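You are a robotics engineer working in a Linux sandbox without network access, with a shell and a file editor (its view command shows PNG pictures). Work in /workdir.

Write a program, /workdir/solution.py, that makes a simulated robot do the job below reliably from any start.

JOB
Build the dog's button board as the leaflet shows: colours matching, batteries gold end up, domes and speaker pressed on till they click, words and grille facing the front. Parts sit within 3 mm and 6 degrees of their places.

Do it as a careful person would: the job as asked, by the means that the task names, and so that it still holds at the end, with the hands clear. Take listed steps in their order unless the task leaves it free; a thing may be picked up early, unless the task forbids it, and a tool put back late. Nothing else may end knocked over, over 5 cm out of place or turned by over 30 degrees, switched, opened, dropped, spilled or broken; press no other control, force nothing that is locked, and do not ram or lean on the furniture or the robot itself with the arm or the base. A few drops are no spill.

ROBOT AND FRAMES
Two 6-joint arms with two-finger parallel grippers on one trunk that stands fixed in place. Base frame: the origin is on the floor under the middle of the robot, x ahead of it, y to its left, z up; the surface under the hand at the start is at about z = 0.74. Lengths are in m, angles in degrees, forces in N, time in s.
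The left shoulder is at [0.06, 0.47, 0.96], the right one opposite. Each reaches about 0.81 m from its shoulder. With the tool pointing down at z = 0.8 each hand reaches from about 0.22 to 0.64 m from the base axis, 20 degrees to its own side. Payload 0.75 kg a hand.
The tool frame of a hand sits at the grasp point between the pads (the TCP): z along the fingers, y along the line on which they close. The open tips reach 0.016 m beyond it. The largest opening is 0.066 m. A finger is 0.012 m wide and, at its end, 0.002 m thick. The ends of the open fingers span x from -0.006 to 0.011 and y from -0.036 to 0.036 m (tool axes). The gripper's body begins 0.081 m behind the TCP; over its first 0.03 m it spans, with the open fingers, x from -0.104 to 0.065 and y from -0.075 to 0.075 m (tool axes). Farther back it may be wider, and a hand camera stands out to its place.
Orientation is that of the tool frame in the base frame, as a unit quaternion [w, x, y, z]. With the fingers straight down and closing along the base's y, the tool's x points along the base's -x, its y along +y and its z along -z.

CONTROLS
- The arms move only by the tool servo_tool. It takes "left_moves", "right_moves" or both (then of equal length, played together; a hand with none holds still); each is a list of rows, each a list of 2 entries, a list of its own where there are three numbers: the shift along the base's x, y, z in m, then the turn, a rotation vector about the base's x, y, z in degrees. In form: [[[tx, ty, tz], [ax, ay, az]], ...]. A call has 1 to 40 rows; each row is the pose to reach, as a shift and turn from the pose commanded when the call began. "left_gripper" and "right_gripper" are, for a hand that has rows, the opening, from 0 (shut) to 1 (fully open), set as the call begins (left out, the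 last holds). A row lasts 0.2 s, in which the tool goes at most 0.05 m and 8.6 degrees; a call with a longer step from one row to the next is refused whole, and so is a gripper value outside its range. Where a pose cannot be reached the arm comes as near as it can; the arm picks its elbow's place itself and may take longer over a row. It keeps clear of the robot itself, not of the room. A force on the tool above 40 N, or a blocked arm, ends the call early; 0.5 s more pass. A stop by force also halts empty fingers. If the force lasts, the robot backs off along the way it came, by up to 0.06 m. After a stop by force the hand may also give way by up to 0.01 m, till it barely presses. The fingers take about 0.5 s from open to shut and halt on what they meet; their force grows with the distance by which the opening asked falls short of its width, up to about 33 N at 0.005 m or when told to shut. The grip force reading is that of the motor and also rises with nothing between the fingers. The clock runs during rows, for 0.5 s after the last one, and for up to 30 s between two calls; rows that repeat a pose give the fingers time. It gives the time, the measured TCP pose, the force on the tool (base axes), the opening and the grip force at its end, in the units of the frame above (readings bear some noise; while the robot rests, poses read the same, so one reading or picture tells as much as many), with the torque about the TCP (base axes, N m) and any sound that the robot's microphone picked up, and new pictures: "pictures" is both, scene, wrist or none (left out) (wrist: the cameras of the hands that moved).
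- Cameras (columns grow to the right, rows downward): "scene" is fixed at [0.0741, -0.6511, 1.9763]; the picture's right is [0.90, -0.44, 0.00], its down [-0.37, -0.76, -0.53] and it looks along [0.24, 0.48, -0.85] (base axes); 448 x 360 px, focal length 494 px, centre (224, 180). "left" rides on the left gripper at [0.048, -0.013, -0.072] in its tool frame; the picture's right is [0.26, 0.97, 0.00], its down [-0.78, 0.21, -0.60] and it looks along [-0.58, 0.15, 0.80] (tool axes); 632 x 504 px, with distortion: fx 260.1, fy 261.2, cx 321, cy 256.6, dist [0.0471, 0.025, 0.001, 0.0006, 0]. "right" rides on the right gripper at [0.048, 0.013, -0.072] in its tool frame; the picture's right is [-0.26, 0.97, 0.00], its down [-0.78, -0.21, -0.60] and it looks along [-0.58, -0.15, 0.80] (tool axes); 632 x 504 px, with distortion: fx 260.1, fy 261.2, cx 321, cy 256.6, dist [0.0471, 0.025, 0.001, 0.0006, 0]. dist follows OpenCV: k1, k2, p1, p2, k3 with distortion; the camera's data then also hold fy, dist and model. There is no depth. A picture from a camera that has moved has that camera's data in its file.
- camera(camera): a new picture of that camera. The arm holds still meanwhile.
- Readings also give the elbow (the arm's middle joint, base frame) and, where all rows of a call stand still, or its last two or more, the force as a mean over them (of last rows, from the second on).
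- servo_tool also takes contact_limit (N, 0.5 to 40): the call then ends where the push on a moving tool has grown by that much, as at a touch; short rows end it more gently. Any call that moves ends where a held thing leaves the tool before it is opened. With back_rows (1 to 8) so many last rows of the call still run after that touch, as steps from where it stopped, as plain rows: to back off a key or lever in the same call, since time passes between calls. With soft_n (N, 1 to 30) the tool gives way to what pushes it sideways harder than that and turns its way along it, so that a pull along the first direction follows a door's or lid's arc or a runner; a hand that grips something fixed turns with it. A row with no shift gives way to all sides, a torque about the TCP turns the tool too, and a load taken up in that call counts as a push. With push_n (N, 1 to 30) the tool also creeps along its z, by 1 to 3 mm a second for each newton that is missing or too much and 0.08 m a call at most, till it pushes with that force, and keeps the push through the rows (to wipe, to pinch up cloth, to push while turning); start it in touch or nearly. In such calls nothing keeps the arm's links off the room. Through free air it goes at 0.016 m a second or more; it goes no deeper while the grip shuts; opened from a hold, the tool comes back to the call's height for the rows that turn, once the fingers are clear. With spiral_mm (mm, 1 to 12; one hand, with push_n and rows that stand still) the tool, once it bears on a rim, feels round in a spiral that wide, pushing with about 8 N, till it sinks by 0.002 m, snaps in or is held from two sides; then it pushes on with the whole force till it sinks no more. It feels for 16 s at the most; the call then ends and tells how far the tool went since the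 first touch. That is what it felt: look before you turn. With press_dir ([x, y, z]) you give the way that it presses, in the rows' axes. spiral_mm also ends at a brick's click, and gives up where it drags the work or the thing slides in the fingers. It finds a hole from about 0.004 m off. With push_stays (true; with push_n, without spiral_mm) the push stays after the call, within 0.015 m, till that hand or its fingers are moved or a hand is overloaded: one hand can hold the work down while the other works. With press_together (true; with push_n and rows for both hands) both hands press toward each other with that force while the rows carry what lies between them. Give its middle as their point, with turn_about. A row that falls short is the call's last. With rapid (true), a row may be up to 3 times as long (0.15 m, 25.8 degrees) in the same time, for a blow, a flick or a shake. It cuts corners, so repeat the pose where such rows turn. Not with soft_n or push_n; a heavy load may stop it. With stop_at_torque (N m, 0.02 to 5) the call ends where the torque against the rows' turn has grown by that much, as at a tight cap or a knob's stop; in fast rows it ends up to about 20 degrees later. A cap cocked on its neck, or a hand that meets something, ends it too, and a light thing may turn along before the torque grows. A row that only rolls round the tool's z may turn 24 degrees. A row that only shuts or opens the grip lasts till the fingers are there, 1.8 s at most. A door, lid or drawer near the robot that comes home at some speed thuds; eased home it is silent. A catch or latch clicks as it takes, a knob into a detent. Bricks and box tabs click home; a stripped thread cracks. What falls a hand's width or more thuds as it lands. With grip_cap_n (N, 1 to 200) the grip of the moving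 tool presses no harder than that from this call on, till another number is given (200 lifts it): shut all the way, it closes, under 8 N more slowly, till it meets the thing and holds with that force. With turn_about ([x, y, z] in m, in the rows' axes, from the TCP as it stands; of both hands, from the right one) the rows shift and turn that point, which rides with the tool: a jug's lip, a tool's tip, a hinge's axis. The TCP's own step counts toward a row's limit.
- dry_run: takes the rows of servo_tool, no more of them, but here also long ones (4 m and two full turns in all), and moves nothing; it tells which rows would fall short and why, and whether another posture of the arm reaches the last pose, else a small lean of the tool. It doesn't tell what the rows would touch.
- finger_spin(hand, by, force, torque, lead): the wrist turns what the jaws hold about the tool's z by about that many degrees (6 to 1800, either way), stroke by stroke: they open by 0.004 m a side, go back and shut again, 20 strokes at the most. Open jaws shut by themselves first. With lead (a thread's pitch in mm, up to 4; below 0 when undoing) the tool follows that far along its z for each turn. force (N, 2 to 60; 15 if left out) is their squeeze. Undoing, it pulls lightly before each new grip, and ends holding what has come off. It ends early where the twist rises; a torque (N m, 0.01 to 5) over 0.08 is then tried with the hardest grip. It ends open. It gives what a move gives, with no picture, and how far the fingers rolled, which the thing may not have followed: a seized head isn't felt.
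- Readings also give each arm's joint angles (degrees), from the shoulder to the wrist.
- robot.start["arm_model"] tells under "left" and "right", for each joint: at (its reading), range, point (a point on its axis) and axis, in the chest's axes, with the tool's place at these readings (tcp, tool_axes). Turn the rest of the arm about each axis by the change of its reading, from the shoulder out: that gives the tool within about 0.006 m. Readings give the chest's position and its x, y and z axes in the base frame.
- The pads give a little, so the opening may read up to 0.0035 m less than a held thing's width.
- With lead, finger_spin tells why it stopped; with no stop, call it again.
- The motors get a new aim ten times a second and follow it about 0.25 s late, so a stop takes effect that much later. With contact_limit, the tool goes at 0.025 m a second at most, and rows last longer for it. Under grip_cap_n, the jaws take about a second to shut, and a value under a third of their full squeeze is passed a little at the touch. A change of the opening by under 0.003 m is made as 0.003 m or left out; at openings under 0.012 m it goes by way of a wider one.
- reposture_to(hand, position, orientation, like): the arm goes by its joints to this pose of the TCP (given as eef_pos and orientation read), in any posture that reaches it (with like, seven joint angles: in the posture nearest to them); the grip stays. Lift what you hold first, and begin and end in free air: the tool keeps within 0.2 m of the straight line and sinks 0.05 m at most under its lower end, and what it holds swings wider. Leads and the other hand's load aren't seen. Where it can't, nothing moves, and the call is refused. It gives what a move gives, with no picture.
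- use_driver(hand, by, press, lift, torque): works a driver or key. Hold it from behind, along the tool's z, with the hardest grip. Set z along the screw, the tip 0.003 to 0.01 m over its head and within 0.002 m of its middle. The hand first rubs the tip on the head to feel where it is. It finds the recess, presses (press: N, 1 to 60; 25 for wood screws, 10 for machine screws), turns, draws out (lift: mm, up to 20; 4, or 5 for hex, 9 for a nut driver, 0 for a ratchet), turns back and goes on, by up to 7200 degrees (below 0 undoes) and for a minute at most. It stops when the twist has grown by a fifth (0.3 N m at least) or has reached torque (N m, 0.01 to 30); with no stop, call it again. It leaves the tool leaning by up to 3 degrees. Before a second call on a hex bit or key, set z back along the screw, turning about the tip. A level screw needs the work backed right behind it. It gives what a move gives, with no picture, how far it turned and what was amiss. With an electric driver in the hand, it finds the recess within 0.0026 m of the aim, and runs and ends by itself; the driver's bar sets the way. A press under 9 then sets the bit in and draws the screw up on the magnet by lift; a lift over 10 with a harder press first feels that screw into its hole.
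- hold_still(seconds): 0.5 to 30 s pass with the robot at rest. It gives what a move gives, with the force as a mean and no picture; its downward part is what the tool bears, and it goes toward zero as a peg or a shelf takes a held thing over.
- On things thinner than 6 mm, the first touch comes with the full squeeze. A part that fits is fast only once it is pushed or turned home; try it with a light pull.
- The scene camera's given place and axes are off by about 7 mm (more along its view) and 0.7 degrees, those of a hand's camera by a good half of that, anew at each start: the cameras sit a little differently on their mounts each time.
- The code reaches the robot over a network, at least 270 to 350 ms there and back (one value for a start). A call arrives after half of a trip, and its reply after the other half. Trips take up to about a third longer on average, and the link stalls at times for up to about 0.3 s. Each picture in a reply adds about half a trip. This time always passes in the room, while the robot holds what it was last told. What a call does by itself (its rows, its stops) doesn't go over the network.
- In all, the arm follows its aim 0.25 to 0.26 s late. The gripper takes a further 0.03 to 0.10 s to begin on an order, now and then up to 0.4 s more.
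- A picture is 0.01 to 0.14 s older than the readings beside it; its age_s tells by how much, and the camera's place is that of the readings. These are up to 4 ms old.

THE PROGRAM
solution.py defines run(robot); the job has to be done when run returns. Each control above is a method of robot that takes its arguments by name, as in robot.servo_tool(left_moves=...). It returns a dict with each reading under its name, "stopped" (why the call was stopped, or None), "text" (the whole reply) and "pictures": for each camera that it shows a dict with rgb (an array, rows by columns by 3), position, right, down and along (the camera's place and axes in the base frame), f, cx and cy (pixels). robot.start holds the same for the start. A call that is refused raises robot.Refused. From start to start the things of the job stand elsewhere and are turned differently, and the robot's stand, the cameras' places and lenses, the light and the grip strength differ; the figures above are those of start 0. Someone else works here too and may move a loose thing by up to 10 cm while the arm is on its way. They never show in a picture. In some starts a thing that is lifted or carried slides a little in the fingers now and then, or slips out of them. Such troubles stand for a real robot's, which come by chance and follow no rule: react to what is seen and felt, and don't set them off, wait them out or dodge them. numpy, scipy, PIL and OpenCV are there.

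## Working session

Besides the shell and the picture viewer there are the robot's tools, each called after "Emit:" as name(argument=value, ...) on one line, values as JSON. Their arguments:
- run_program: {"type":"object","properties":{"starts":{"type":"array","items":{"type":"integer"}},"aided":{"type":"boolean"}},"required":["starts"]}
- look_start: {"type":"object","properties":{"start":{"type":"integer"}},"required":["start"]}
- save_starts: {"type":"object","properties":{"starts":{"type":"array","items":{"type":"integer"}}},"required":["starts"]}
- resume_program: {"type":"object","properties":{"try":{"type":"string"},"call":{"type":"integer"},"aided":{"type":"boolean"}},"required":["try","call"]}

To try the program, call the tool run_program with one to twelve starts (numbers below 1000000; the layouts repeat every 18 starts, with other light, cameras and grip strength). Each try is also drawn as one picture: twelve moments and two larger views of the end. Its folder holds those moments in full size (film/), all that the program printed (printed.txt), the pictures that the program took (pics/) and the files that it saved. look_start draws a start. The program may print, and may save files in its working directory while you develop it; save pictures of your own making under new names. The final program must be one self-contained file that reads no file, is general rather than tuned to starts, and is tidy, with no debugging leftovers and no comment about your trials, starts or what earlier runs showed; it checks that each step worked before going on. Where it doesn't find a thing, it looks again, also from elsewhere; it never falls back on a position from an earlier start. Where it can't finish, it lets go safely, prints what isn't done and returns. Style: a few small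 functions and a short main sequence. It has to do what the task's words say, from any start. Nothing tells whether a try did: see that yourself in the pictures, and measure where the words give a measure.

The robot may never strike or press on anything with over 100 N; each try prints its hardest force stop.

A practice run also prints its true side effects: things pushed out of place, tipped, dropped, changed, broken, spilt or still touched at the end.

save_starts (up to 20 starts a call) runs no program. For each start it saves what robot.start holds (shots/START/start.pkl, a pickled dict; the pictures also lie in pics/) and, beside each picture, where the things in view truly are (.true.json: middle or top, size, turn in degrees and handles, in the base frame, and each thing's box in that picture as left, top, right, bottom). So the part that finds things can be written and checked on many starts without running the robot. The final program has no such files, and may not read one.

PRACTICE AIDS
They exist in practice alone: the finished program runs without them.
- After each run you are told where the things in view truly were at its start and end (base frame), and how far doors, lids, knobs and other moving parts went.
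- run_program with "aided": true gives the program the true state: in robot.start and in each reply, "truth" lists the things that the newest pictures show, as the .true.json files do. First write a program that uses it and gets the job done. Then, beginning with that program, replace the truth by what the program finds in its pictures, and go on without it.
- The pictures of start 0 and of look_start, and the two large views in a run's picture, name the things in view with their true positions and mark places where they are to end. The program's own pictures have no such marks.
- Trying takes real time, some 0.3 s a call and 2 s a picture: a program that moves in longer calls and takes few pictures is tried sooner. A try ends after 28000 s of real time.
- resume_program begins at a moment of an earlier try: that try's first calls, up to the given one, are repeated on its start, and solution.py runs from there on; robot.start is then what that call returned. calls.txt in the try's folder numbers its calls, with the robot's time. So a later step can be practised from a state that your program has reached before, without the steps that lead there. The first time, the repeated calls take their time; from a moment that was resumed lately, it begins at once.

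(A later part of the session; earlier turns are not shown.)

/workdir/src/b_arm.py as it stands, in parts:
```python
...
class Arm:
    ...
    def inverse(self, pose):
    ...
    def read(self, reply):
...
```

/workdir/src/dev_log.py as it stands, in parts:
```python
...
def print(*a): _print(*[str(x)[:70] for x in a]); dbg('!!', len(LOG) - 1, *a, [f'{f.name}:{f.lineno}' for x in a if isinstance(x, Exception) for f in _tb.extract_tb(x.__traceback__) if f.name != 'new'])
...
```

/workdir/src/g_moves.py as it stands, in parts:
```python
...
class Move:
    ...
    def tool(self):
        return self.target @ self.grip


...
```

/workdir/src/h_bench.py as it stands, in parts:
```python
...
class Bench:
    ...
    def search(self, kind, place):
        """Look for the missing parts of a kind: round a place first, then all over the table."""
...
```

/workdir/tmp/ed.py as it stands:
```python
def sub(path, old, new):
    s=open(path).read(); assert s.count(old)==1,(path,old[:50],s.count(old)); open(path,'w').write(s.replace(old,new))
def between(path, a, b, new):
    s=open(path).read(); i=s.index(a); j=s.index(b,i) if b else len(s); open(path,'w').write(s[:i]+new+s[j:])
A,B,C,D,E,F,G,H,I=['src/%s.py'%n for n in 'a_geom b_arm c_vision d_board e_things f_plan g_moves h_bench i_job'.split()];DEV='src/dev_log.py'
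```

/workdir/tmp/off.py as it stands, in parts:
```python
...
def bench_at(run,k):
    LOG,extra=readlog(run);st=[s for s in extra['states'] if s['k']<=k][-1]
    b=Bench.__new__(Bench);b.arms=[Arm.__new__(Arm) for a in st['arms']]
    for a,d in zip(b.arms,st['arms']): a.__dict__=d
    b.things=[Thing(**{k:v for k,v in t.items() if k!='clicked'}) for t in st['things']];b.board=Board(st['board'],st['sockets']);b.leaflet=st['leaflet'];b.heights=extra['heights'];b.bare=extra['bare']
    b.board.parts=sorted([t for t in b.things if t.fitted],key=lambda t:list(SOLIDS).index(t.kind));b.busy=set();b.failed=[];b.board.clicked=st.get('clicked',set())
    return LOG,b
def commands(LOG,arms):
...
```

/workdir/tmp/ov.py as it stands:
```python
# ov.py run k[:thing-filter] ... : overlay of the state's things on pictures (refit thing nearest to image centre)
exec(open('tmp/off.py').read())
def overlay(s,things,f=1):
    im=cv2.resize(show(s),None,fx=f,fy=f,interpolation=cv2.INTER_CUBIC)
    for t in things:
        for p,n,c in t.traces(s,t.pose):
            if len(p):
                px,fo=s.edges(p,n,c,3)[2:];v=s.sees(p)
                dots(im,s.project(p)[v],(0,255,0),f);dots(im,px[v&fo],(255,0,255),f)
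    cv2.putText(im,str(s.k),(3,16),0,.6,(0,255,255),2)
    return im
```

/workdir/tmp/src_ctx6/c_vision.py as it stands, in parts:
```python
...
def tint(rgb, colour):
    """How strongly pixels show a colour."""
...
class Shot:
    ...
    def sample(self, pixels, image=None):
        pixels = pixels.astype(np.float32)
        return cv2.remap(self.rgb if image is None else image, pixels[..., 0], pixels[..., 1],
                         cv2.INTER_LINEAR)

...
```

```bash
cd /workdir; ls runs; cat tmp/t12.py; cat tmp/off.py; cat tmp/lp.py
```

```text
002_start0
003_start0
003_start11
003_start13
003_start3
004_start0
005_start0
006_start0
007_start0
008_start0
008_start7
009_start0
009_start1
009_start10
009_start17
009_start9
010_start0
010_start10
010_start12
010_start13
010_start2
010_start4
010_start7
011_start7
012_start1
012_start7
013_start1
014_start1
015_start1
016_start1
017_start1
017_start7
018_start0
018_start10
018_start2
018_start7
019_start1
020_start0
020_start2
021_start0
021_start2
022_start12
022_start4
023_start4
exec(open('tmp/ov.py').read())
LOG,b=bench_at('023_start4',10**6)
S=[shot_at(LOG,b.arms,k) for k in (181,183,185,187,189,191)]
print(b.board.pose[:3,3])
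for s in S:
    bb=copy(b.board);r=fit(bb,[s],(3,3,3,0,0,1.5),8);print(s.k,r,gap(b.board.pose,bb.pose))
t=Thing('speaker','white',b.board.slot,fitted=True)
ims=[]
def wire(s,t):
    im,f=crop(s,t.middle,75,3)
    for p,n,c in t.traces(s,t.pose):
        px,fo=s.edges(p,n,c,3)[2:];v=s.sees(p);dot(im,f(s.project(p)[v]),(0,255,0));dot(im,f(px[v&fo]),(255,0,255))
    return im
for spread in [(1,1,3,3,3,2),(3,3,3,4,4,2)]:
    t.pose=b.board.slot;r=fit(t,S,spread,10);print(r,gap(b.board.slot,t.pose))
    r=fit(t,S,spread,4);print(r,gap(b.board.slot,t.pose))
sheet([wire(s,t) for s in S],3)
import sys,pickle,glob,time
exec(''.join(open(f).read() for f in sorted(glob.glob('src/[a-i]_*.py'))))
np.set_printoptions(precision=1,suppress=True,linewidth=200)
class Fake: pass
Arm.rest=lambda *a,**k:None
def readlog(run):
    LOG,extra=pickle.load(open(glob.glob(f'runs/{run}/log.pkl')[0],'rb'));return LOG,extra
def shot_at(LOG,arms,k):
    n,kw,o=LOG[k];o=dict(o);o['pictures']={c:{**p,'rgb':p['rgb'] if p['rgb'].ndim==3 else cv2.imdecode(p['rgb'],1)} for c,p in o['pictures'].items()}
    a=[a for a in arms if a.side+'_moves' in kw][0];a.read(o);s=Shot(a);s.k=k;s.truth=o.get('truth');s.opening=a.opening;return s
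def load(run):
    LOG,extra=readlog(run)
    r=Fake();r.start=LOG[0][2];arms=[Arm(r,s) for s in('left','right')]
    return LOG,extra,arms,[shot_at(LOG,arms,k) for k in range(1,len(LOG)) if LOG[k][2].get('pictures')]
def bench_at(run,k):
    LOG,extra=readlog(run);st=[s for s in extra['states'] if s['k']<=k][-1]
    b=Bench.__new__(Bench);b.arms=[Arm.__new__(Arm) for a in st['arms']]
    for a,d in zip(b.arms,st['arms']): a.__dict__=d
    b.things=[Thing(**{k:v for k,v in t.items() if k!='clicked'}) for t in st['things']];b.board=Board(st['board'],st['sockets']);b.leaflet=st['leaflet'];b.heights=extra['heights'];b.bare=extra['bare']
    b.board.parts=sorted([t for t in b.things if t.fitted],key=lambda t:list(SOLIDS).index(t.kind));b.busy=set();b.failed=[];b.board.clicked=st.get('clicked',set())
    return LOG,b
def commands(LOG,arms):
    cmd={'left':None,'right':None}
    for k,(n,kw,o) in enumerate(LOG[1:],1):
        if n=='reposture_to':
            P=shift(*1000*np.array(kw['position']));P[:3,:3]=Rotation.from_quat(np.roll(kw['orientation'],-1)).as_matrix();cmd[kw['hand']]=P
        for a in arms:
            if a.side+'_moves' in kw or kw.get('hand')==a.side:
                if n=='servo_tool':
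                    if o['stopped'] or 'push_n' in kw: cmd[a.side]=None
                    if cmd[a.side] is not None:
                        r=kw[a.side+'_moves'][-1];cmd[a.side]=moved(cmd[a.side],np.r_[np.array(r[0])*1000,r[1]])
                q0=a.q;a.read(o);yield k,n,kw,o,a,cmd[a.side],q0
def show(s,scale=110): return np.clip(s.rgb*scale,0,255).astype(np.uint8)[:,:,::-1].copy()
def dots(im,px,col,f=1):
    for u in np.reshape(px,(-1,2)): cv2.circle(im,tuple(((u+.5)*f*16-8).astype(int)),12,col,-1,cv2.LINE_AA,4)
def sheet(ims,cols,name='tmp/a.png',f=1):
    h=max(i.shape[0] for i in ims);w=max(i.shape[1] for i in ims);o=np.zeros(((len(ims)+cols-1)//cols*h,cols*w,3),np.uint8)
    for k,i in enumerate(ims): o[k//cols*h:k//cols*h+i.shape[0],k%cols*w:k%cols*w+i.shape[1]]=i
    cv2.imwrite(name,cv2.resize(o,None,fx=f,fy=f,interpolation=cv2.INTER_AREA) if f!=1 else o)
def cached(n):
    A,S,board,sockets,T=pickle.load(open(f'tmp/S{n}.pkl','rb'))
    arms=[Arm.__new__(Arm) for a in A];shots=[Shot.__new__(Shot) for s in S]
    for a,d in zip(arms,A): a.__dict__=d
    for s,d in zip(shots,S): s.__dict__=d;s.arm=arms[s.arm];s.patches={};s.rgb=s.rgb.astype(np.float32)
    return arms,shots,board,sockets,T
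def crop(s,P,r,f=3,scale=110):
    u=s.project(np.array(P,float));M=np.array([[f,0,f*(r-u[0])],[0,f,f*(r-u[1])]],float)
    return cv2.warpAffine(show(s,scale),M,(int(2*r*f),int(2*r*f)),flags=cv2.INTER_CUBIC),(lambda px:(px-u+r)*f)
def dot(im,px,col):
    for u in np.reshape(px,(-1,2)): cv2.circle(im,tuple((u*16).astype(int)),14,col,-1,cv2.LINE_AA,4)
# lp.py run scale cols [crop x0,y0,x1,y1] idx...
import pickle,glob,sys,cv2,numpy as np
LOG,_=pickle.load(open(glob.glob(f'runs/{sys.argv[1]}/log.pkl')[0],'rb'))
f=float(sys.argv[2]);cols=int(sys.argv[3]);a=sys.argv[4:];box=(0,0,632,504)
if ',' in a[0]: box=list(map(int,a.pop(0).split(',')))
ims=[]
for k in map(int,a):
    for p in LOG[k][2]['pictures'].values():
        rgb=p['rgb'] if p['rgb'].ndim==3 else cv2.imdecode(p['rgb'],1)
        im=cv2.resize(rgb[box[1]:box[3],box[0]:box[2],::-1],None,fx=f,fy=f,interpolation=cv2.INTER_CUBIC if f>1 else cv2.INTER_AREA);cv2.putText(im,str(k),(3,16),0,.6,(0,255,255),2);ims.append(im)
h,w=ims[0].shape[:2];o=np.zeros(((len(ims)+cols-1)//cols*h,cols*w,3),np.uint8)
for k,i in enumerate(ims): o[k//cols*h:k//cols*h+h,k%cols*w:k%cols*w+w]=i
cv2.imwrite('tmp/a.png',o)
```

```bash
cd /workdir; cp -r src tmp/src_ctx7; cat tmp/ov.py; python3 tmp/t12.py; cat runs/023_start4/dbg.txt | cut -c1-260 | tail -70
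```

```text
# ov.py run k[:thing-filter] ... : overlay of the state's things on pictures (refit thing nearest to image centre)
exec(open('tmp/off.py').read())
def overlay(s,things,f=1):
    im=cv2.resize(show(s),None,fx=f,fy=f,interpolation=cv2.INTER_CUBIC)
    for t in things:
        for p,n,c in t.traces(s,t.pose):
            if len(p):
                px,fo=s.edges(p,n,c,3)[2:];v=s.sees(p)
                dots(im,s.project(p)[v],(0,255,0),f);dots(im,px[v&fo],(255,0,255),f)
    cv2.putText(im,str(s.k),(3,16),0,.6,(0,255,255),2)
    return im
[540.4 115.2 739.9]
181 [0.6] [-0.2 -0.6  1.8  0.   0.  -0.4]
183 [1.] [-0.5  0.3  1.3  0.   0.   0. ]
185 [1.] [ 0.3 -0.1  0.7  0.   0.  -0. ]
187 [1.] [ 1.3 -0.4  0.4  0.   0.  -0. ]
189 [1.] [ 1.  -0.3  1.1  0.   0.  -0.1]
191 [0.9] [ 0.3 -0.4  1.2  0.   0.  -0.2]
[0.4 0.8 0.5 0.5 0.5 0.6] [ 2.9  0.7  2.1  1.4 -7.   1.9]
[0.4 0.9 0.5 0.7 0.4 0.5] [ 4.2  1.2  2.2  2.4 -8.8  2.2]
[0.4 0.9 0.5 0.7 0.4 0.5] [ 3.9  1.   2.   1.9 -8.2  2. ]
[0.4 0.9 0.4 0.8 0.5 0.5] [ 4.5  1.2  2.2  2.4 -9.1  2.2]
  update 74 34 [6, 6, 6, 1] [] cpu 53
## 74 green base out left (449,335) az-30 t-5 J3 102 -> (507,171) az-39 t-5 J3 60 FINAL 2.0 lean 0.0 cpu 58
    fit 77 green base [95.] [0.6 0.1 0.  0.  0.  0. ]
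    descend 85 True J3 102.0 [-1.3 -1.  21.5] [-0.8  0.2 18.6] [ 0.1  0.3 14.1] [ 0.5  0.2 10.1] [-0.4  0.2  6.4] [0.3 0.1 1.6] [-0.1  0.2 -0.4] rot [ 0.3 -0.1 -0.1] Fz 2.7 open 65.9
    fit 88 green base [96.] [ 0.3  0.4  0.4 -0.6  0.1  0. ]
    fit 90 green base [89.] [-0.5  0.1  0.3 -0.3  0.5 -0. ]
    fit 90 board [100.] [ 0.1  0.5 -0.4  0.   0.   0.1]
    descend 99 True J3 60.0 [-0.7  1.8 24.5] [-1.5  0.2 17.2] [-0.6 -0.1 15.6] [ 0.3 -0.2 12.6] [ 0.3 -0.2  8.3] [ 0.3 -0.3  4.5] [ 0.1 -0.3  0.8] [-0.2 -0.2 -3.8] [-0.1 -0.3 -6.6] rot [-0.2  0.1  0.1] Fz 6.9 open 52.8
    push 100 [9] went [-0.5  0.2 -0.5] [-0.  0. -0.] Fz [14.0, 8.8] F [14.4  0.3 14. ] 
    PUT 101 green base {} [-0.6 -0.  -0.1] [-0.2  0.1  0.1]
    fit 108 board [ 96. 100.] [-0.2 -0.2  0.4  0.   0.  -0.1]
    fit 108 green base [ 90. 100.] [-0.4  0.2  1.3  0.1 -1.3 -0. ]
    measure 108 green base True [-0.4  0.2  1.3  0.1 -1.3 -0. ] None true [509. 168. 761.] [3.0] board [570.  90. 749.] [-90.0]
   => fitted True None
  review 108 base
    fit 113 board [100.  86.] [-0.2 -0.3  0.3  0.   0.   0. ]
    fit 113 green base [100.] [-1.3  0.   2.9  0.2 -0.2  0. ]
    measure 113 green base True [-1.3  0.   2.9  0.2 -0.2  0. ] None true [509. 168. 761.] [3.0] board [570.  90. 749.] [-90.0]
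    fit 116 green base [100.] [-0.4  0.6  0.   0.   0.   0. ]
    descend 124 True J3 60.0 [-1.  -0.6 22.1] [-1.3 -0.6 17.2] [-0.1 -0.6 11.5] [ 0.2 -0.6  9.8] [-0.1  0.9  5.7] [0.1 1.  2.2] [-0.3  0.7 -1.3] rot [ 0.2 -0.2  0. ] Fz 2.3 open 65.8
    push 127 [9] went [-0.8 -0.3 -1. ] [ 0. -0. -0.] Fz [12.5, 7.9] F [ 4.9 -0.8 12.5] 
  review 131 base
    fit 136 board [0. 0.] [-6.5  3.3 -0.7  0.   0.  -0.8]
    fit 136 board [93. 88.] [6.7 3.4 1.1 0.  0.  0.1]
    fit 136 green base [99.] [-1.   0.2  2.7  0.5 -0.4  0. ]
    measure 136 green base True [-1.   0.2  2.7  0.5 -0.4  0. ] None true [491. 181. 761.] [2.0] board [553. 103. 749.] [-89.0]
## drawn 136 [565.1  96.4 739.9] [-17.6  13.4   0.    0.    0.    1. ]
    fit 138 white speaker [63.] [-0.4  0.1  0.   0.   0.  -0.5]
    grille 138 False [-1. -0.  0.] [0. 0. 1.]
    fit 140 white speaker [81.] [-0.7  1.9  0.   0.   0.   0. ]
    grille 140 True [1. 0. 0.] [0. 0. 1.]
## 140 white speaker out left (404,-93) az-88 t30 J3 49 -> (621,131) az-88 t33 J3 45 FINAL 3.7 lean 9.0 cpu 60
ERR (0, 0)
    fit 143 white speaker [88.] [ 0.4 -3.1  0.   0.   0.  -0.3]
    descend 151 True J3 47.0 [-1.4  1.4 23. ] [-0.3  0.4 18.2] [-0.6  0.3 14.7] [ 0.1  0.2 13. ] [0.3 0.2 9.1] [-0.2  0.   4.5] [-0.1 -0.4 -0.1] rot [-0.4  0.2 -0.2] Fz 1.9 open 41.8
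    fit 154 white speaker [92.] [ 0.5  0.2 -0.8  0.6 -0.6  0.7]
    fit 156 white speaker [90.] [-0.1  0.1 -0.1 -0.1  0.4  0. ]
    fit 156 board [70.] [ 0.1 -1.   1.6  0.   0.  -0.3]
    descend 163 True J3 43.0 [-1.7  3.2 24.2] [-0.9  1.2 19.3] [-0.1 -0.3 16.3] [-0.6 -1.1 12.6] [-0.9 -1.1  9.9] [-1.1 -1.1  3.9] [ 0.2 -0.2 -2.1] rot [-0.4  0.1  0.1] Fz 0.3 open 27.2
    slide 164 [-4.6  5.9] [-3.7  5.1  1.1 -0.4  2.  -0.4] [-7.8  1.6  0.7]
    push 165 [6] went [ 0.2 -0.  -0.4] [-0.  -0.2 -0.1] Fz [9.0, 8.3] F [-0.5 -2.5  9. ] 
    RIM 166 white speaker {} [-5.4  2.3  5.6] [-0.9  1.9 -0.4]
    fit 169 white speaker [95.] [-0.2 -0.4  0.3  0.1 -0.  -0.1]
    fit 169 board [71.] [-2.6  2.1  1.8  0.   0.   1. ]
    descend 173 True J3 46.0 [-3.4 -0.4  2.6] [-2.4 -0.6 -0. ] [-1.7 -0.6  0.5] [-1.9 -0.2 -4.5] rot [0.6 1.1 0.2] Fz 0.2 open 27.2
    slide 174 [-4.7  5.8] [-3.   5.9  0.4 -0.6  2.3  0.3] [ 0.9 -0.9 -3.2]
    push 175 [6] went [ 0.2  0.2 -2.4] [-0.1  0.1  0.7] Fz [7.2, 8.4] F [10.1 -1.1  7.2] 
    PUT 176 white speaker {} [-7.3  3.5  0.4] [-0.1  3.6  1.2]
    fit 183 board [ 49. 100.] [-5.3  4.6  1.9  0.   0.   1.8]
    fit 183 white speaker [41. 83.] [ 2.5  0.3  1.2  1.8 -5.7  1.1]
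    measure 183 white speaker True [ 2.5  0.3  1.2  1.8 -5.7  1.1] out 
    fit 191 board [ 64.  91. 100.  72.] [ 1.5 -0.6  1.   0.   0.  -0. ]
    fit 191 white speaker [53. 22. 53. 61.] [ 1.7  0.9  2.   1.1 -6.3  1.9]
    measure 191 white speaker False [ 1.   1.   1.2  1.8 -5.7  1.1] out 
!! 191 the white speaker is not in its seat ['fit_all:1533', 'advance:1484', 't2:1695', 'transfer:1433', 'verify:1396', 'examine:1388']
  update 202 4 [6, 6, 6, 0] [] cpu 63
  update 251 24 [6, 6, 6, 0] [] cpu 77
  update 260 4 [6, 6, 6, 0] [] cpu 79
  update 309 24 [6, 6, 6, 0] [] cpu 93
  update 318 4 [6, 6, 6, 0] [] cpu 95
  update 367 24 [6, 6, 6, 0] [] cpu 109
  update 376 4 [6, 6, 6, 0] [] cpu 112
  update 425 24 [6, 6, 6, 0] [] cpu 126
```

View /workdir/tmp/a.png

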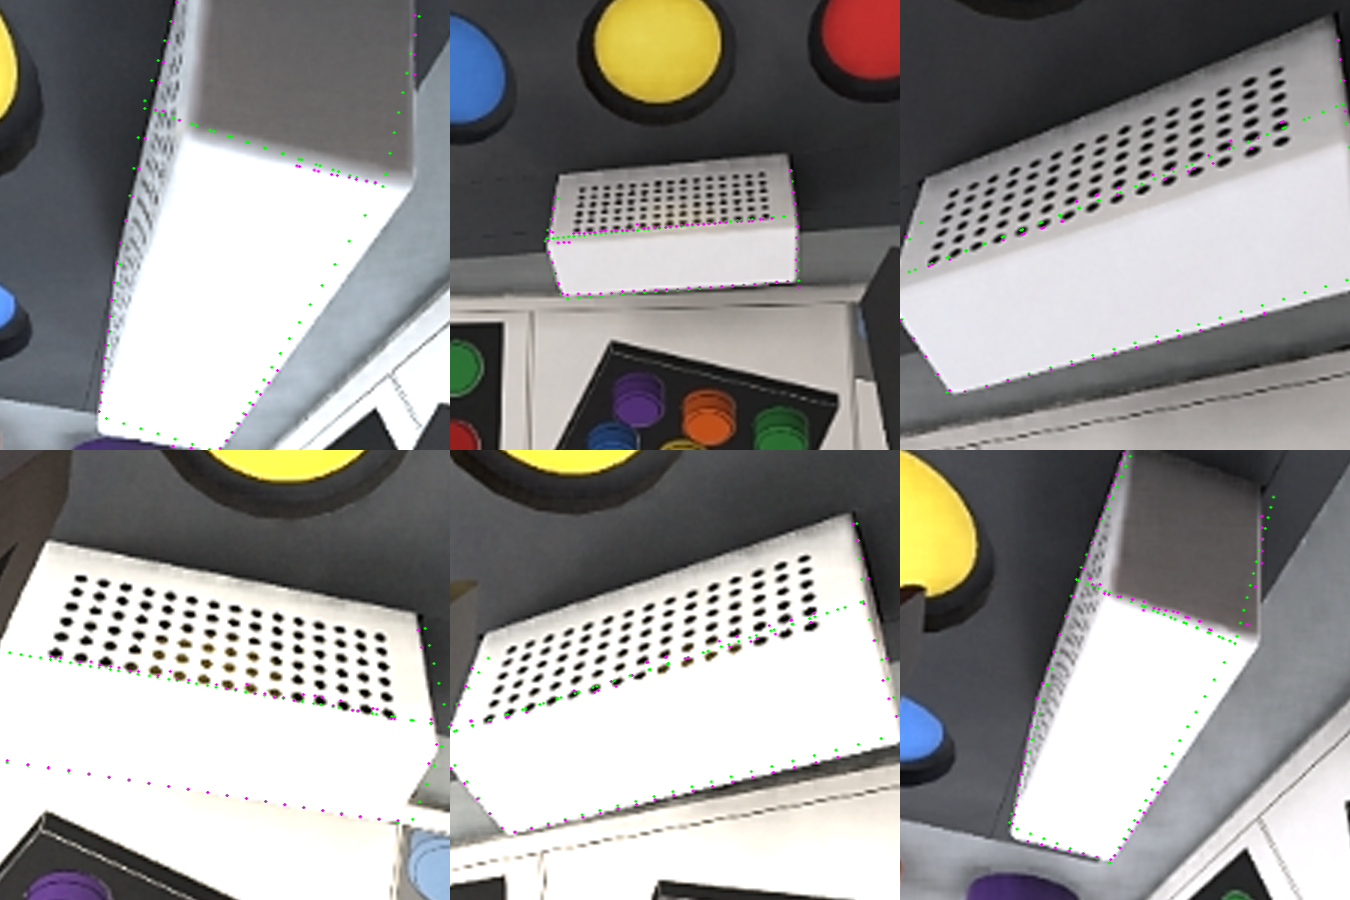

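```bash
cd /workdir; python3 - <<'E'
exec(open('tmp/ed.py').read())
between(C,'        sideways = normals[:, None, ::-1]','        best = np.clip','''        sideways = normals[:, None, ::-1] * [1, -1]

        def strip(middle):
            return tint(sum(self.sample(lines + (middle + k) * sideways) for k in (-1, 0, 1)) / 3, colour)

        level = np.max([strip(k) for k in (-4, -2, 0, 2, 4)], 0) if colour == "white" else strip(0)
        drop = level[:, 2:-6] - level[:, 6:-2]
        ends = level[:, 8:] < 0.5 * level[:, :-8]
        if colour == "white":       # its faces may be lighter or darker than what is next to them
            drop, ends = abs(drop), np.maximum(level[:, 8:], level[:, :-8]) > 0.7
''')
E
python3 tmp/t12.py
```

```text
[540.4 115.2 739.9]
181 [0.6] [-0.2 -0.6  1.8  0.   0.  -0.4]
183 [1.] [-0.5  0.3  1.3  0.   0.   0. ]
185 [1.] [ 0.3 -0.1  0.7  0.   0.  -0. ]
187 [1.] [ 1.3 -0.4  0.4  0.   0.  -0. ]
189 [1.] [ 1.  -0.3  1.1  0.   0.  -0.1]
191 [0.9] [ 0.3 -0.4  1.2  0.   0.  -0.2]
[0.6 1.  0.9 0.9 0.9 0.8] [-1.2 -0.2  2.   0.3  1.2 -0.4]
[0.6 1.  0.9 0.9 0.9 0.8] [-1.  -0.3  1.9  0.2  1.1 -0.6]
[0.6 1.  0.9 0.9 0.9 0.8] [-1.2 -0.2  2.   0.3  1.3 -0.4]
[0.6 1.  0.9 0.9 0.9 0.8] [-1.  -0.3  1.9  0.2  1.1 -0.6]
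```

View /workdir/tmp/a.png

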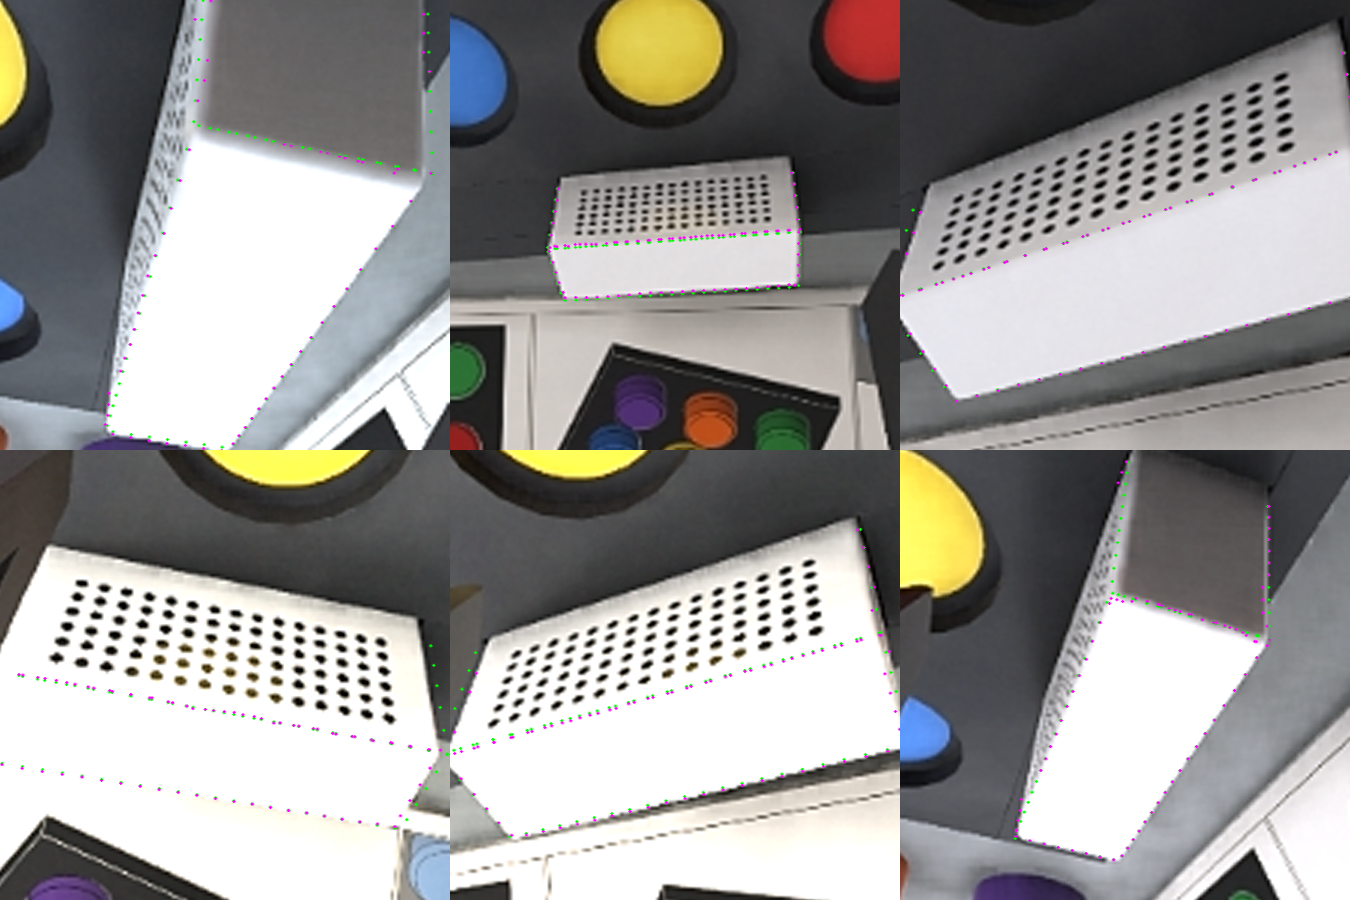

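```bash
cd /workdir; cat > tmp/t13.py <<'E'
exec(open('tmp/off.py').read())
LOG,b=bench_at(sys.argv[1],int(sys.argv[2]))
for k,n,kw,o,a,cmd,q0 in commands(LOG,b.arms):
    if int(sys.argv[2])<=k<=int(sys.argv[3]):
        print(k,n[:6],len(kw.get(a.side+'_moves',[])),'tool',a.tool()[:3,3],'q',a.q.round(2),'cmd-q',np.array2string(a.inverse(cmd)-a.q,precision=2) if cmd is not None else '', 'F',a.force,(o['stopped'] or '')[:40])
E
python3 tmp/t13.py 023_start4 152 182
```

```text
152 servo_ 4 tool [404.5 -96.4 779.2] q [-54.6  61.6  47.3 -22.9  44.   44.6] cmd-q [-0.09 -1.12 -0.23 -0.02 -0.1  -0.05] F [ 3.3 -3.3  3. ] 
153 servo_ 3 tool [403.2 -92.9 800.2] q [-54.6  59.   48.  -21.6  46.5  43. ] cmd-q [-0.01 -2.97 -1.22 -0.17  0.57 -0.11] F [ 3.6 -3.6 -4.8] 
154 servo_ 4 tool [402.4 -92.7 802.3] q [-54.6  58.9  47.6 -21.5  47.2  42.8] cmd-q [ 0.03 -2.29 -0.69 -0.39 -0.27  0.18] F [-5.   5.2 -2.9] 
155 servo_ 11 tool [622.5 133.9 830.5] q [-23.6  60.   41.5 -31.7  57.7  77.2] cmd-q [-0.02  0.07 -2.38 -0.17  1.03 -0.23] F [-16.    6.2   0.7] 
156 servo_ 4 tool [623.9 133.  836.8] q [-23.6  60.1  40.2 -31.4  58.7  76.7] cmd-q [-0.08 -0.62 -0.82 -0.39 -0.12  0.19] F [-14.8   6.2  -0.3] 
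157 repost 0 tool [623.9 132.8 824.7] q [-23.6  61.1  40.5 -31.8  57.6  77.9] cmd-q [-0.26 -0.65  0.06 -0.35 -0.42  0.13] F [ 3.9 -1.1  0.6] 
158 repost 0 tool [623.1 130.9 819.9] q [-23.7  61.3  41.3 -32.6  56.6  78.6] cmd-q [-0.18 -0.67 -0.26 -0.45 -0.03 -0.01] F [ 5.9 -1.9  0.8] 
159 repost 0 tool [622.8 129.2 816.8] q [-23.8  61.5  41.6 -33.   56.   78.9] cmd-q [-0.08 -0.7  -0.12 -0.64 -0.03  0.24] F [ 3.8 -1.3  1.3] 
160 repost 0 tool [621.5 128.9 813.1] q [-23.8  61.6  42.2 -33.5  55.5  79.6] cmd-q [-0.09 -0.62 -0.3  -0.27 -0.1  -0.  ] F [ 3.6 -1.4  1.2] 
161 repost 0 tool [621.  129.2 810.4] q [-23.8  61.8  42.3 -33.5  55.4  79.8] cmd-q [-0.09 -0.58 -0.08 -0.29 -0.56  0.19] F [-1.1  0.8  1.8] 
162 repost 0 tool [620.3 129.5 804.4] q [-23.9  62.2  42.6 -33.6  55.   80. ] cmd-q [-0.07 -0.81  0.05 -0.31 -0.79  0.42] F [-5.2  2.1  1.7] 
163 repost 0 tool [621.6 129.8 798.5] q [-23.8  62.6  43.  -33.9  53.8  80.6] cmd-q [-0.09 -0.98 -0.05 -0.14 -0.28  0.26] F [ 4.9 -1.5  0.3] 
164 repost 0 tool [617.9 135.  799.5] q [-23.1  62.5  42.9 -34.8  56.1  80.8] cmd-q [ 0.09 -0.94  0.05 -0.36  0.07 -0.32] F [-7.8  1.6  0.7] 
165 servo_ 3 tool [618.1 135.2 798.8] q [-23.1  62.4  43.3 -34.7  55.6  80.9] cmd-q [ 0.02  0.34  0.45  1.11  0.6  -0.07] F [-1.7 -1.9  9. ] 
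166 repost 0 tool [618.1 134.8 799.1] q [-23.1  62.6  43.  -34.8  55.9  81. ] cmd-q [-0.   -0.79  0.62  0.16 -0.26  0.02] F [11.  -4.1  8.3] 
167 servo_ 4 tool [613.8 136.7 833. ] q [-23.2  59.   43.2 -33.2  59.5  78.1] cmd-q [ 0.05 -2.76 -1.97  0.05  0.78 -0.48] F [ 1.9 -1.  -5. ] 
168 servo_ 4 tool [622.4 131.  830.9] q [-23.8  60.5  40.6 -31.7  58.   77.5] cmd-q [-0.2  -0.27 -1.67  0.12  0.25 -0.44] F [-14.2   6.2   0.7] 
169 servo_ 4 tool [625.1 129.9 836.9] q [-23.9  60.7  39.  -31.2  58.8  76.7] cmd-q [-0.09 -1.12  0.13 -0.41 -0.42  0.39] F [ 5.2 -2.3  1.5] 
170 repost 0 tool [615.9 135.2 802.8] q [-23.9  61.3  43.9 -31.8  55.7  77.8] cmd-q [ 0.11 -2.8   0.65 -0.83 -0.68  0.57] F [12.5 -6.5 -2.4] 
171 repost 0 tool [616.4 134.6 800.2] q [-23.9  61.3  44.6 -32.4  54.6  78.9] cmd-q [ 0.08 -2.64  0.41 -0.62 -0.68  0.23] F [10.9 -5.3 -2.3] 
172 repost 0 tool [617.  134.2 800.7] q [-23.9  61.3  44.5 -32.4  54.5  79.1] cmd-q [ 0.1  -2.52  0.71 -0.7  -0.82  0.26] F [10.  -4.3 -2. ] 
173 repost 0 tool [617.  134.7 795.7] q [-23.8  61.2  45.8 -33.1  53.   79.5] cmd-q [ 0.04 -2.31 -0.25 -0.21 -0.    0.31] F [15.1 -6.2  0.2] 
174 repost 0 tool [614.  140.6 796.1] q [-23.   61.2  45.9 -34.1  55.1  79.1] cmd-q [ 0.13 -2.29 -0.29 -0.32  0.6   0.35] F [ 0.9 -0.9 -3.2] 
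175 servo_ 3 tool [614.3 140.6 793.8] q [-23.1  61.3  46.  -34.   54.6  78.7] cmd-q [0.05 0.12 0.63 1.04 0.62 0.47] F [ 8.1 -6.1  7.2] 
176 repost 0 tool [614.3 140.7 793.6] q [-23.   61.2  46.3 -34.3  54.3  78.8] cmd-q [-0.04 -0.55  0.01  0.37  0.24  0.07] F [12.8 -4.9  8.4] 
177 repost 0 tool [614.3 140.8 793.6] q [-23.   61.2  46.4 -34.4  54.3  78.7] cmd-q [-0.01 -0.59  0.21  0.14  0.07  0.13] F [13.1 -4.5  7.5] 
178 servo_ 3 tool [612.9 142.5 790.6] q [-23.   61.2  46.9 -33.9  54.2  78.7] cmd-q [-0.   -1.16 -0.45 -0.35  0.16  0.05] F [-4.6  0.8  1.4] 
179 servo_ 5 tool [609.8 144.5 826.5] q [-23.   57.6  46.5 -32.1  58.3  75.4] cmd-q [-0.01 -3.05 -0.98 -0.14  0.22  0.07] F [-1.3  1.5 -3.6] 
180 servo_ 2 tool [610.5 144.7 827.9] q [-23.1  57.5  46.5 -31.9  58.2  75.3] cmd-q [ 0.01 -2.31 -0.78 -0.4   0.22  0.24] F [-3.7  0.8 -2. ] 
181 servo_ 4 tool [611.4 143.7 828.6] q [-23.1  57.6  46.4 -32.1  58.   75.5] cmd-q [ 0.03 -2.14 -0.53 -0.22  0.37  0.09] F [12.3 -5.9 -1. ] 
182 servo_ 12 tool [486.5 122.7 938.3] q [-41.7  32.5  66.3   4.7  66.1 -25.1] cmd-q [-0.12 -2.34 -0.82  0.15  0.79 -0.08] F [ 9.6 -8.3  0.3] 
```

```bash
cd /workdir; grep -h "descend" runs/022_*/dbg.txt | python3 -c "
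import sys,re
import numpy as np
for l in sys.stdin:
    j=re.search(r'J3 ([\d.]+)',l).group(1);v=[np.array(x.split(),float) for x in re.findall(r'\[([^\]]*)\]',l)[:-1]]
    print(j,len(v),v[0],v[1] if len(v)>1 else '',[x for x in v if x[2]>0][-1:],end=' | ' if 0 else '\n')
" | sort -n | awk 'NR%1==0' | head -100 | cut -c1-100
```

```text
43.0 7 [-0.7 -0.9 26.6] [-0.6 -0.8 22.5] [array([-1.3, -0.2,  0.3])]
44.0 12 [-3.6 -1.  22.3] [-1.  -0.4 20.9] [array([0.7, 0.1, 3.9])]
44.0 8 [-1.2 -1.  27.3] [-0.8 -1.  23.6] [array([0. , 0.1, 0.2])]
45.0 8 [-1.   1.3 26.7] [-0.8  0.3 23.7] [array([-0.1, -1.6,  1.6])]
46.0 8 [-2.3  1.2 20.9] [-2.7  1.3 15.3] [array([ 0.4, -1. ,  1.7])]
46.0 9 [-2.9 -0.4 15.3] [-1.1  0.3 14.6] [array([0.4, 0.3, 2.7])]
47.0 14 [-2.4 -1.2 23.6] [-1.6 -1.  18. ] [array([-1. ,  0.9,  2.8])]
47.0 7 [-2.   0.5 18.3] [-0.8  0.6 13.2] [array([1.5, 1.1, 6.5])]
48.0 12 [-0.7  0.2 26.2] [-0.7  0.3 22.7] [array([-0.3,  0. ,  2.4])]
48.0 14 [-0.9  1.3 26.8] [-1.2  1.1 22. ] [array([ 0.5, -0.4,  2.2])]
48.0 6 [-1.8  0.8  9.1] [-0.8 -0.1  8.6] [array([ 0.1, -0.2,  2.9])]
48.0 7 [-1.1  0.4 21.7] [-2.3 -0.1 14.3] [array([1.9, 1. , 6.9])]
48.0 8 [-0.7  1.2 27.1] [-0.6  1.3 22.5] [array([ 0.5, -0.6,  0.5])]
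48.0 8 [-0.9 -0.  25.6] [-1.6 -0.2 21.1] [array([-0.1,  0.2,  2.6])]
48.0 8 [-2.6 -1.  24.3] [-0.3 -0.2 19.9] [array([ 0.3, -0.1,  1.8])]
48.0 9 [-1.2  0.3 24.1] [-2.5 -0.1 19. ] [array([1.4, 0.6, 1.7])]
49.0 7 [-1.6  1.3 24.4] [-1.   0.6 20.5] [array([ 0. , -0.3,  0.9])]
49.0 8 [-2.   1.  24.4] [-0.8 -1.2 22.7] [array([ 0.5, -0.8,  0.6])]
49.0 9 [-1.9  0.6 23.6] [-1.7  0.6 17.1] [array([0.4, 0.6, 0.1])]
50.0 12 [-1.3  1.1 24.8] [-0.7  1.1 21.9] [array([ 0.1, -0.1,  1.5])]
50.0 7 [-0.8 -0.4 24.4] [-0.6 -0.2 20.2] [array([0.1, 0. , 0.4])]
50.0 7 [-2.1 -1.2 10.8] [-1.2 -0.5  6.5] [array([0.9, 0.9, 0.1])]
50.0 8 [-1.9 -1.1 14.5] [-1.4 -0.3 11. ] [array([0.2, 0.2, 0.8])]
51.0 10 [-0.8  1.4 24.5] [-0.6  1.3 20.3] [array([ 0.6, -0.4,  2.4])]
51.0 10 [-1.1  1.  23.5] [-1.1  0.9 17.5] [array([-0.1, -0. ,  3.7])]
51.0 15 [-3.5 -0.5 20. ] [-0.6 -0.5 18.7] [array([-0.1, -0.3,  0.9])]
51.0 7 [-1.2 -2.7 24.2] [-0.8 -0.8 20.4] [array([0.3, 0.2, 0.8])]
51.0 7 [-1.5  0.2 21.4] [-1.7  0.4 16.3] [array([ 0.4, -0.3,  2. ])]
51.0 7 [-1.7 -0.2 23.3] [-1.1 -0.2 18.7] [array([-0.1,  0.1,  0.6])]
51.0 8 [-0.9 -1.  27. ] [-0.6 -0.4 23.6] [array([ 0.2, -0.3,  0.7])]
52.0 11 [-1.5  1.4 20.7] [-0.2 -0.3 20.3] [array([ 0.4, -0.2,  1. ])]
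52.0 8 [-1.5 -0.2 26.4] [-1.  -0.5 22.8] [array([-0.5,  0.4,  3.3])]
53.0 10 [-3.7  0.7 21.3] [-1.4  1.1 17.6] [array([0.1, 0.9, 0.2])]
53.0 14 [-1.4  0.7 26.4] [-0.8  0.3 21.8] [array([ 0.6, -0. ,  3. ])]
53.0 6 [-1.9 -0.7 19.1] [-0.2 -0.3 16.8] [array([-0. ,  0. ,  0.2])]
54.0 10 [-1.4 -0.1 25.5] [-1.1  0.8 21.5] [array([ 0.5, -0.4,  1.2])]
54.0 11 [-0.9 -0.5 26.2] [-1.  -0.3 21.8] [array([0.6, 0.1, 1.6])]
54.0 11 [-1.3  1.2 24.6] [-0.8  0.7 20.3] [array([-0.4,  0.2,  0.4])]
54.0 8 [-1.  -2.2 25.2] [-0.3 -0.9 20.5] [array([-0.3,  0.6,  2.4])]
54.0 8 [-1.4  1.  21.8] [-2.   1.1 19.6] [array([ 0.1, -0.2,  1.4])]
54.0 8 [-1.7 -0.8 24.2] [-0.2 -0.7 22.3] [array([-0.6,  0.9,  2.1])]
55.0 10 [-1.9  1.6 24. ] [-1.7  0.4 21.7] [array([-0.2,  1.3,  4.5])]
55.0 10 [-1.9 -0.2 17.3] [-1.4  0.  15.4] [array([ 0.4, -0. ,  0.1])]
55.0 10 [-2.   0.5 22. ] [-1.4  0.4 20.1] [array([ 0.4, -0. ,  0.3])]
55.0 11 [-1.5 -1.5 23.6] [-0.8 -1.2 19. ] [array([-0.1,  0.7,  2.4])]
55.0 12 [-1.6  0.3 24. ] [-0.8  0.5 21.3] [array([-0.1, -0.1,  1.2])]
56.0 7 [-1.3  0.5 20.1] [-1.3  0.9 16. ] [array([2.3, 0. , 7. ])]
56.0 8 [-1.1  0.3 24.8] [-0.6  0.5 20.5] [array([-0. ,  0.3,  1.4])]
57.0 7 [-2.3 -0.1 10.7] [-1.  -0.1  8.1] [array([0.7, 0.1, 4.8])]
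60.0 10 [-1.3 -0.9 18.2] [-1.  -0.7 15.5] [array([-0.3,  1. ,  2. ])]
62.0 8 [-1.4  1.3 23.9] [-0.3  0.3 20.4] [array([ 0. , -0.8,  1.4])]
64.0 10 [-1.6  1.1 24.5] [-0.5  1.1 20.6] [array([ 0.2, -0.2,  0.8])]
65.0 9 [-1.9  0.6 21.4] [-1.3  0.6 16.2] [array([1. , 0.2, 0.2])]
66.0 14 [-0.9  1.2 25.1] [-0.8  0.5 21.5] [array([-0.3, -0.6,  1.1])]
66.0 7 [-1.5 -1.2 24.7] [-1.1 -1.  20.1] [array([0.2, 0.7, 4.4])]
66.0 9 [-1.6 -1.5 22.1] [-0.4 -0.5 17.5] [array([0. , 1.1, 1.9])]
67.0 10 [-1.2 -1.  26.3] [-1.4 -0.9 22.1] [array([ 0.4, -0.3,  2.1])]
67.0 7 [-0.6  0.3 21.9] [-0.5  0.1 18. ] [array([-0.2, -0. ,  1.7])]
69.0 10 [-1.4 -1.9 23.4] [-0.2 -1.2 19.9] [array([0.2, 0.9, 0.6])]
70.0 10 [-1.4  1.7 26.6] [-1.7  0.5 22.8] [array([ 0.7, -0.5,  0.5])]
71.0 7 [-1.4 -0.2 23.3] [-1.1 -0.1 18.2] [array([0.5, 0. , 0.2])]
73.0 10 [-0.8  1.  24.8] [-1.4  0.8 21.3] [array([-0. , -0.1,  0.6])]
73.0 14 [-1.8  0.1 18. ] [-0.4 -0.3 16.6] [array([ 0.1, -0.1,  0.6])]
73.0 9 [-1.5 -0.8 25. ] [-0.7 -0.8 20.1] [array([0.3, 0.1, 0.7])]
74.0 13 [-0.7 -1.4 25.3] [-0.9 -0.7 20.6] [array([-0.2, -0.5,  0.6])]
75.0 7 [-0.6  0.6 22.3] [-0.3  0.3 18.5] [array([-0.4, -0.2,  2.2])]
77.0 10 [-1.5  1.1 26. ] [-0.9  0.4 22.7] [array([ 1.1, -0.8,  0.5])]
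80.0 7 [-1.5 -1.1 24. ] [-0.7 -0.5 20.2] [array([-0.3,  0.5,  0.4])]
82.0 9 [-1.5  1.9 14.4] [-1.2  0.7 13.6] [array([ 0.2, -0.6,  3.6])]
84.0 9 [-1.3  1.1 24.9] [-0.9  0.4 21.1] [array([ 0.1, -0.2,  1.3])]
86.0 7 [-1.7  0.4 23.4] [-0.8  0.3 19.6] [array([-0.2, -0.2,  0.4])]
87.0 12 [-0.8 -1.2 21.4] [-0.7  0.5 17.5] [array([-0.2, -0.3,  2.2])]
87.0 7 [-1.4 -1.1 22.5] [-1.  -0.7 18.1] [array([ 0. , -0.2,  2. ])]
89.0 7 [-1.4  0.5 22.6] [-0.5  0.5 18.5] [array([ 0.2, -0.7,  0.1])]
89.0 7 [-1.7  0.  22.3] [-1.2 -0.  18. ] [array([0.2, 0.1, 2.6])]
90.0 10 [-1.2 -0.2 19.2] [-1.1 -0.3 14.5] [array([0.1, 0.1, 3.3])]
90.0 10 [-1.4 -1.2 22. ] [-0.9 -0.3 18.2] [array([ 0.7, -0.8,  2.6])]
91.0 7 [-1.7  0.7 23.6] [-1.1  0.8 19.3] [array([ 0.2, -0.4,  0.3])]
92.0 7 [-1.5 -0.3 23.4] [-1.1 -0.3 18.9] [array([-0.1, -0.4,  3.6])]
93.0 7 [-0.8 -1.4 23.8] [-0.7 -1.4 20.4] [array([-0.3,  0.4,  0.2])]
94.0 10 [-1.2  1.1 24.2] [-0.5  1.  19.6] [array([0.3, 0.1, 4.2])]
100.0 9 [-1.2 -0.2 17. ] [-0.7 -0.3 12.7] [array([0.1, 0.6, 1.3])]
102.0 10 [-1.5  0.2 21.3] [-0.9  0.6 16.8] [array([-0.3, -0.6,  1.7])]
104.0 7 [-1.2 -0.8 21.8] [-0.9 -0.8 18.2] [array([-0.6,  0.5,  1.9])]
106.0 9 [-1.  -1.1 17.9] [-1.3  0.  14. ] [array([ 0.4, -0.2,  2.3])]
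108.0 8 [-0.8 -0.2 24.7] [-0.9 -0.9 21.2] [array([-0.1, -0.4,  1.8])]
109.0 7 [-1.  -0.1 21.9] [-1.  -0.2 18.6] [array([0.3, 0.4, 2.8])]
110.0 7 [-1.2  0.3 21.7] [-0.8  0.2 17.7] [array([-0.6, -0.1,  1.8])]
113.0 6 [-0.8 -0.5 19.9] [-1.3 -0.5 16.1] [array([-0.2,  0. ,  0.4])]
118.0 6 [-2.  -0.9 20.9] [-1.  -0.6 16.5] [array([-0.3,  0.1,  1. ])]
123.0 7 [-1.3  0.8 21.1] [-1.1  0.1 17.5] [array([ 0.2, -0.1,  1.6])]
125.0 7 [-1.4 -0.2 22. ] [-1.1 -0.5 18.5] [array([-0. ,  0.4,  0.1])]
126.0 6 [-1.3 -0.1 20.6] [-0.5 -0.3 16.3] [array([-0.5, -0.1,  0.9])]
127.0 7 [-1.1  0.9 22.5] [-0.6  1.3 19.6] [array([-0. ,  0.9,  0.4])]
127.0 7 [-1.4  0.6 22.2] [-0.8  0.6 17.4] [array([ 0.1, -0.2,  1.4])]
129.0 13 [-0.7  1.5 25.7] [-0.4 -0.1 21.8] [array([-0.5,  0.2,  2.1])]
```

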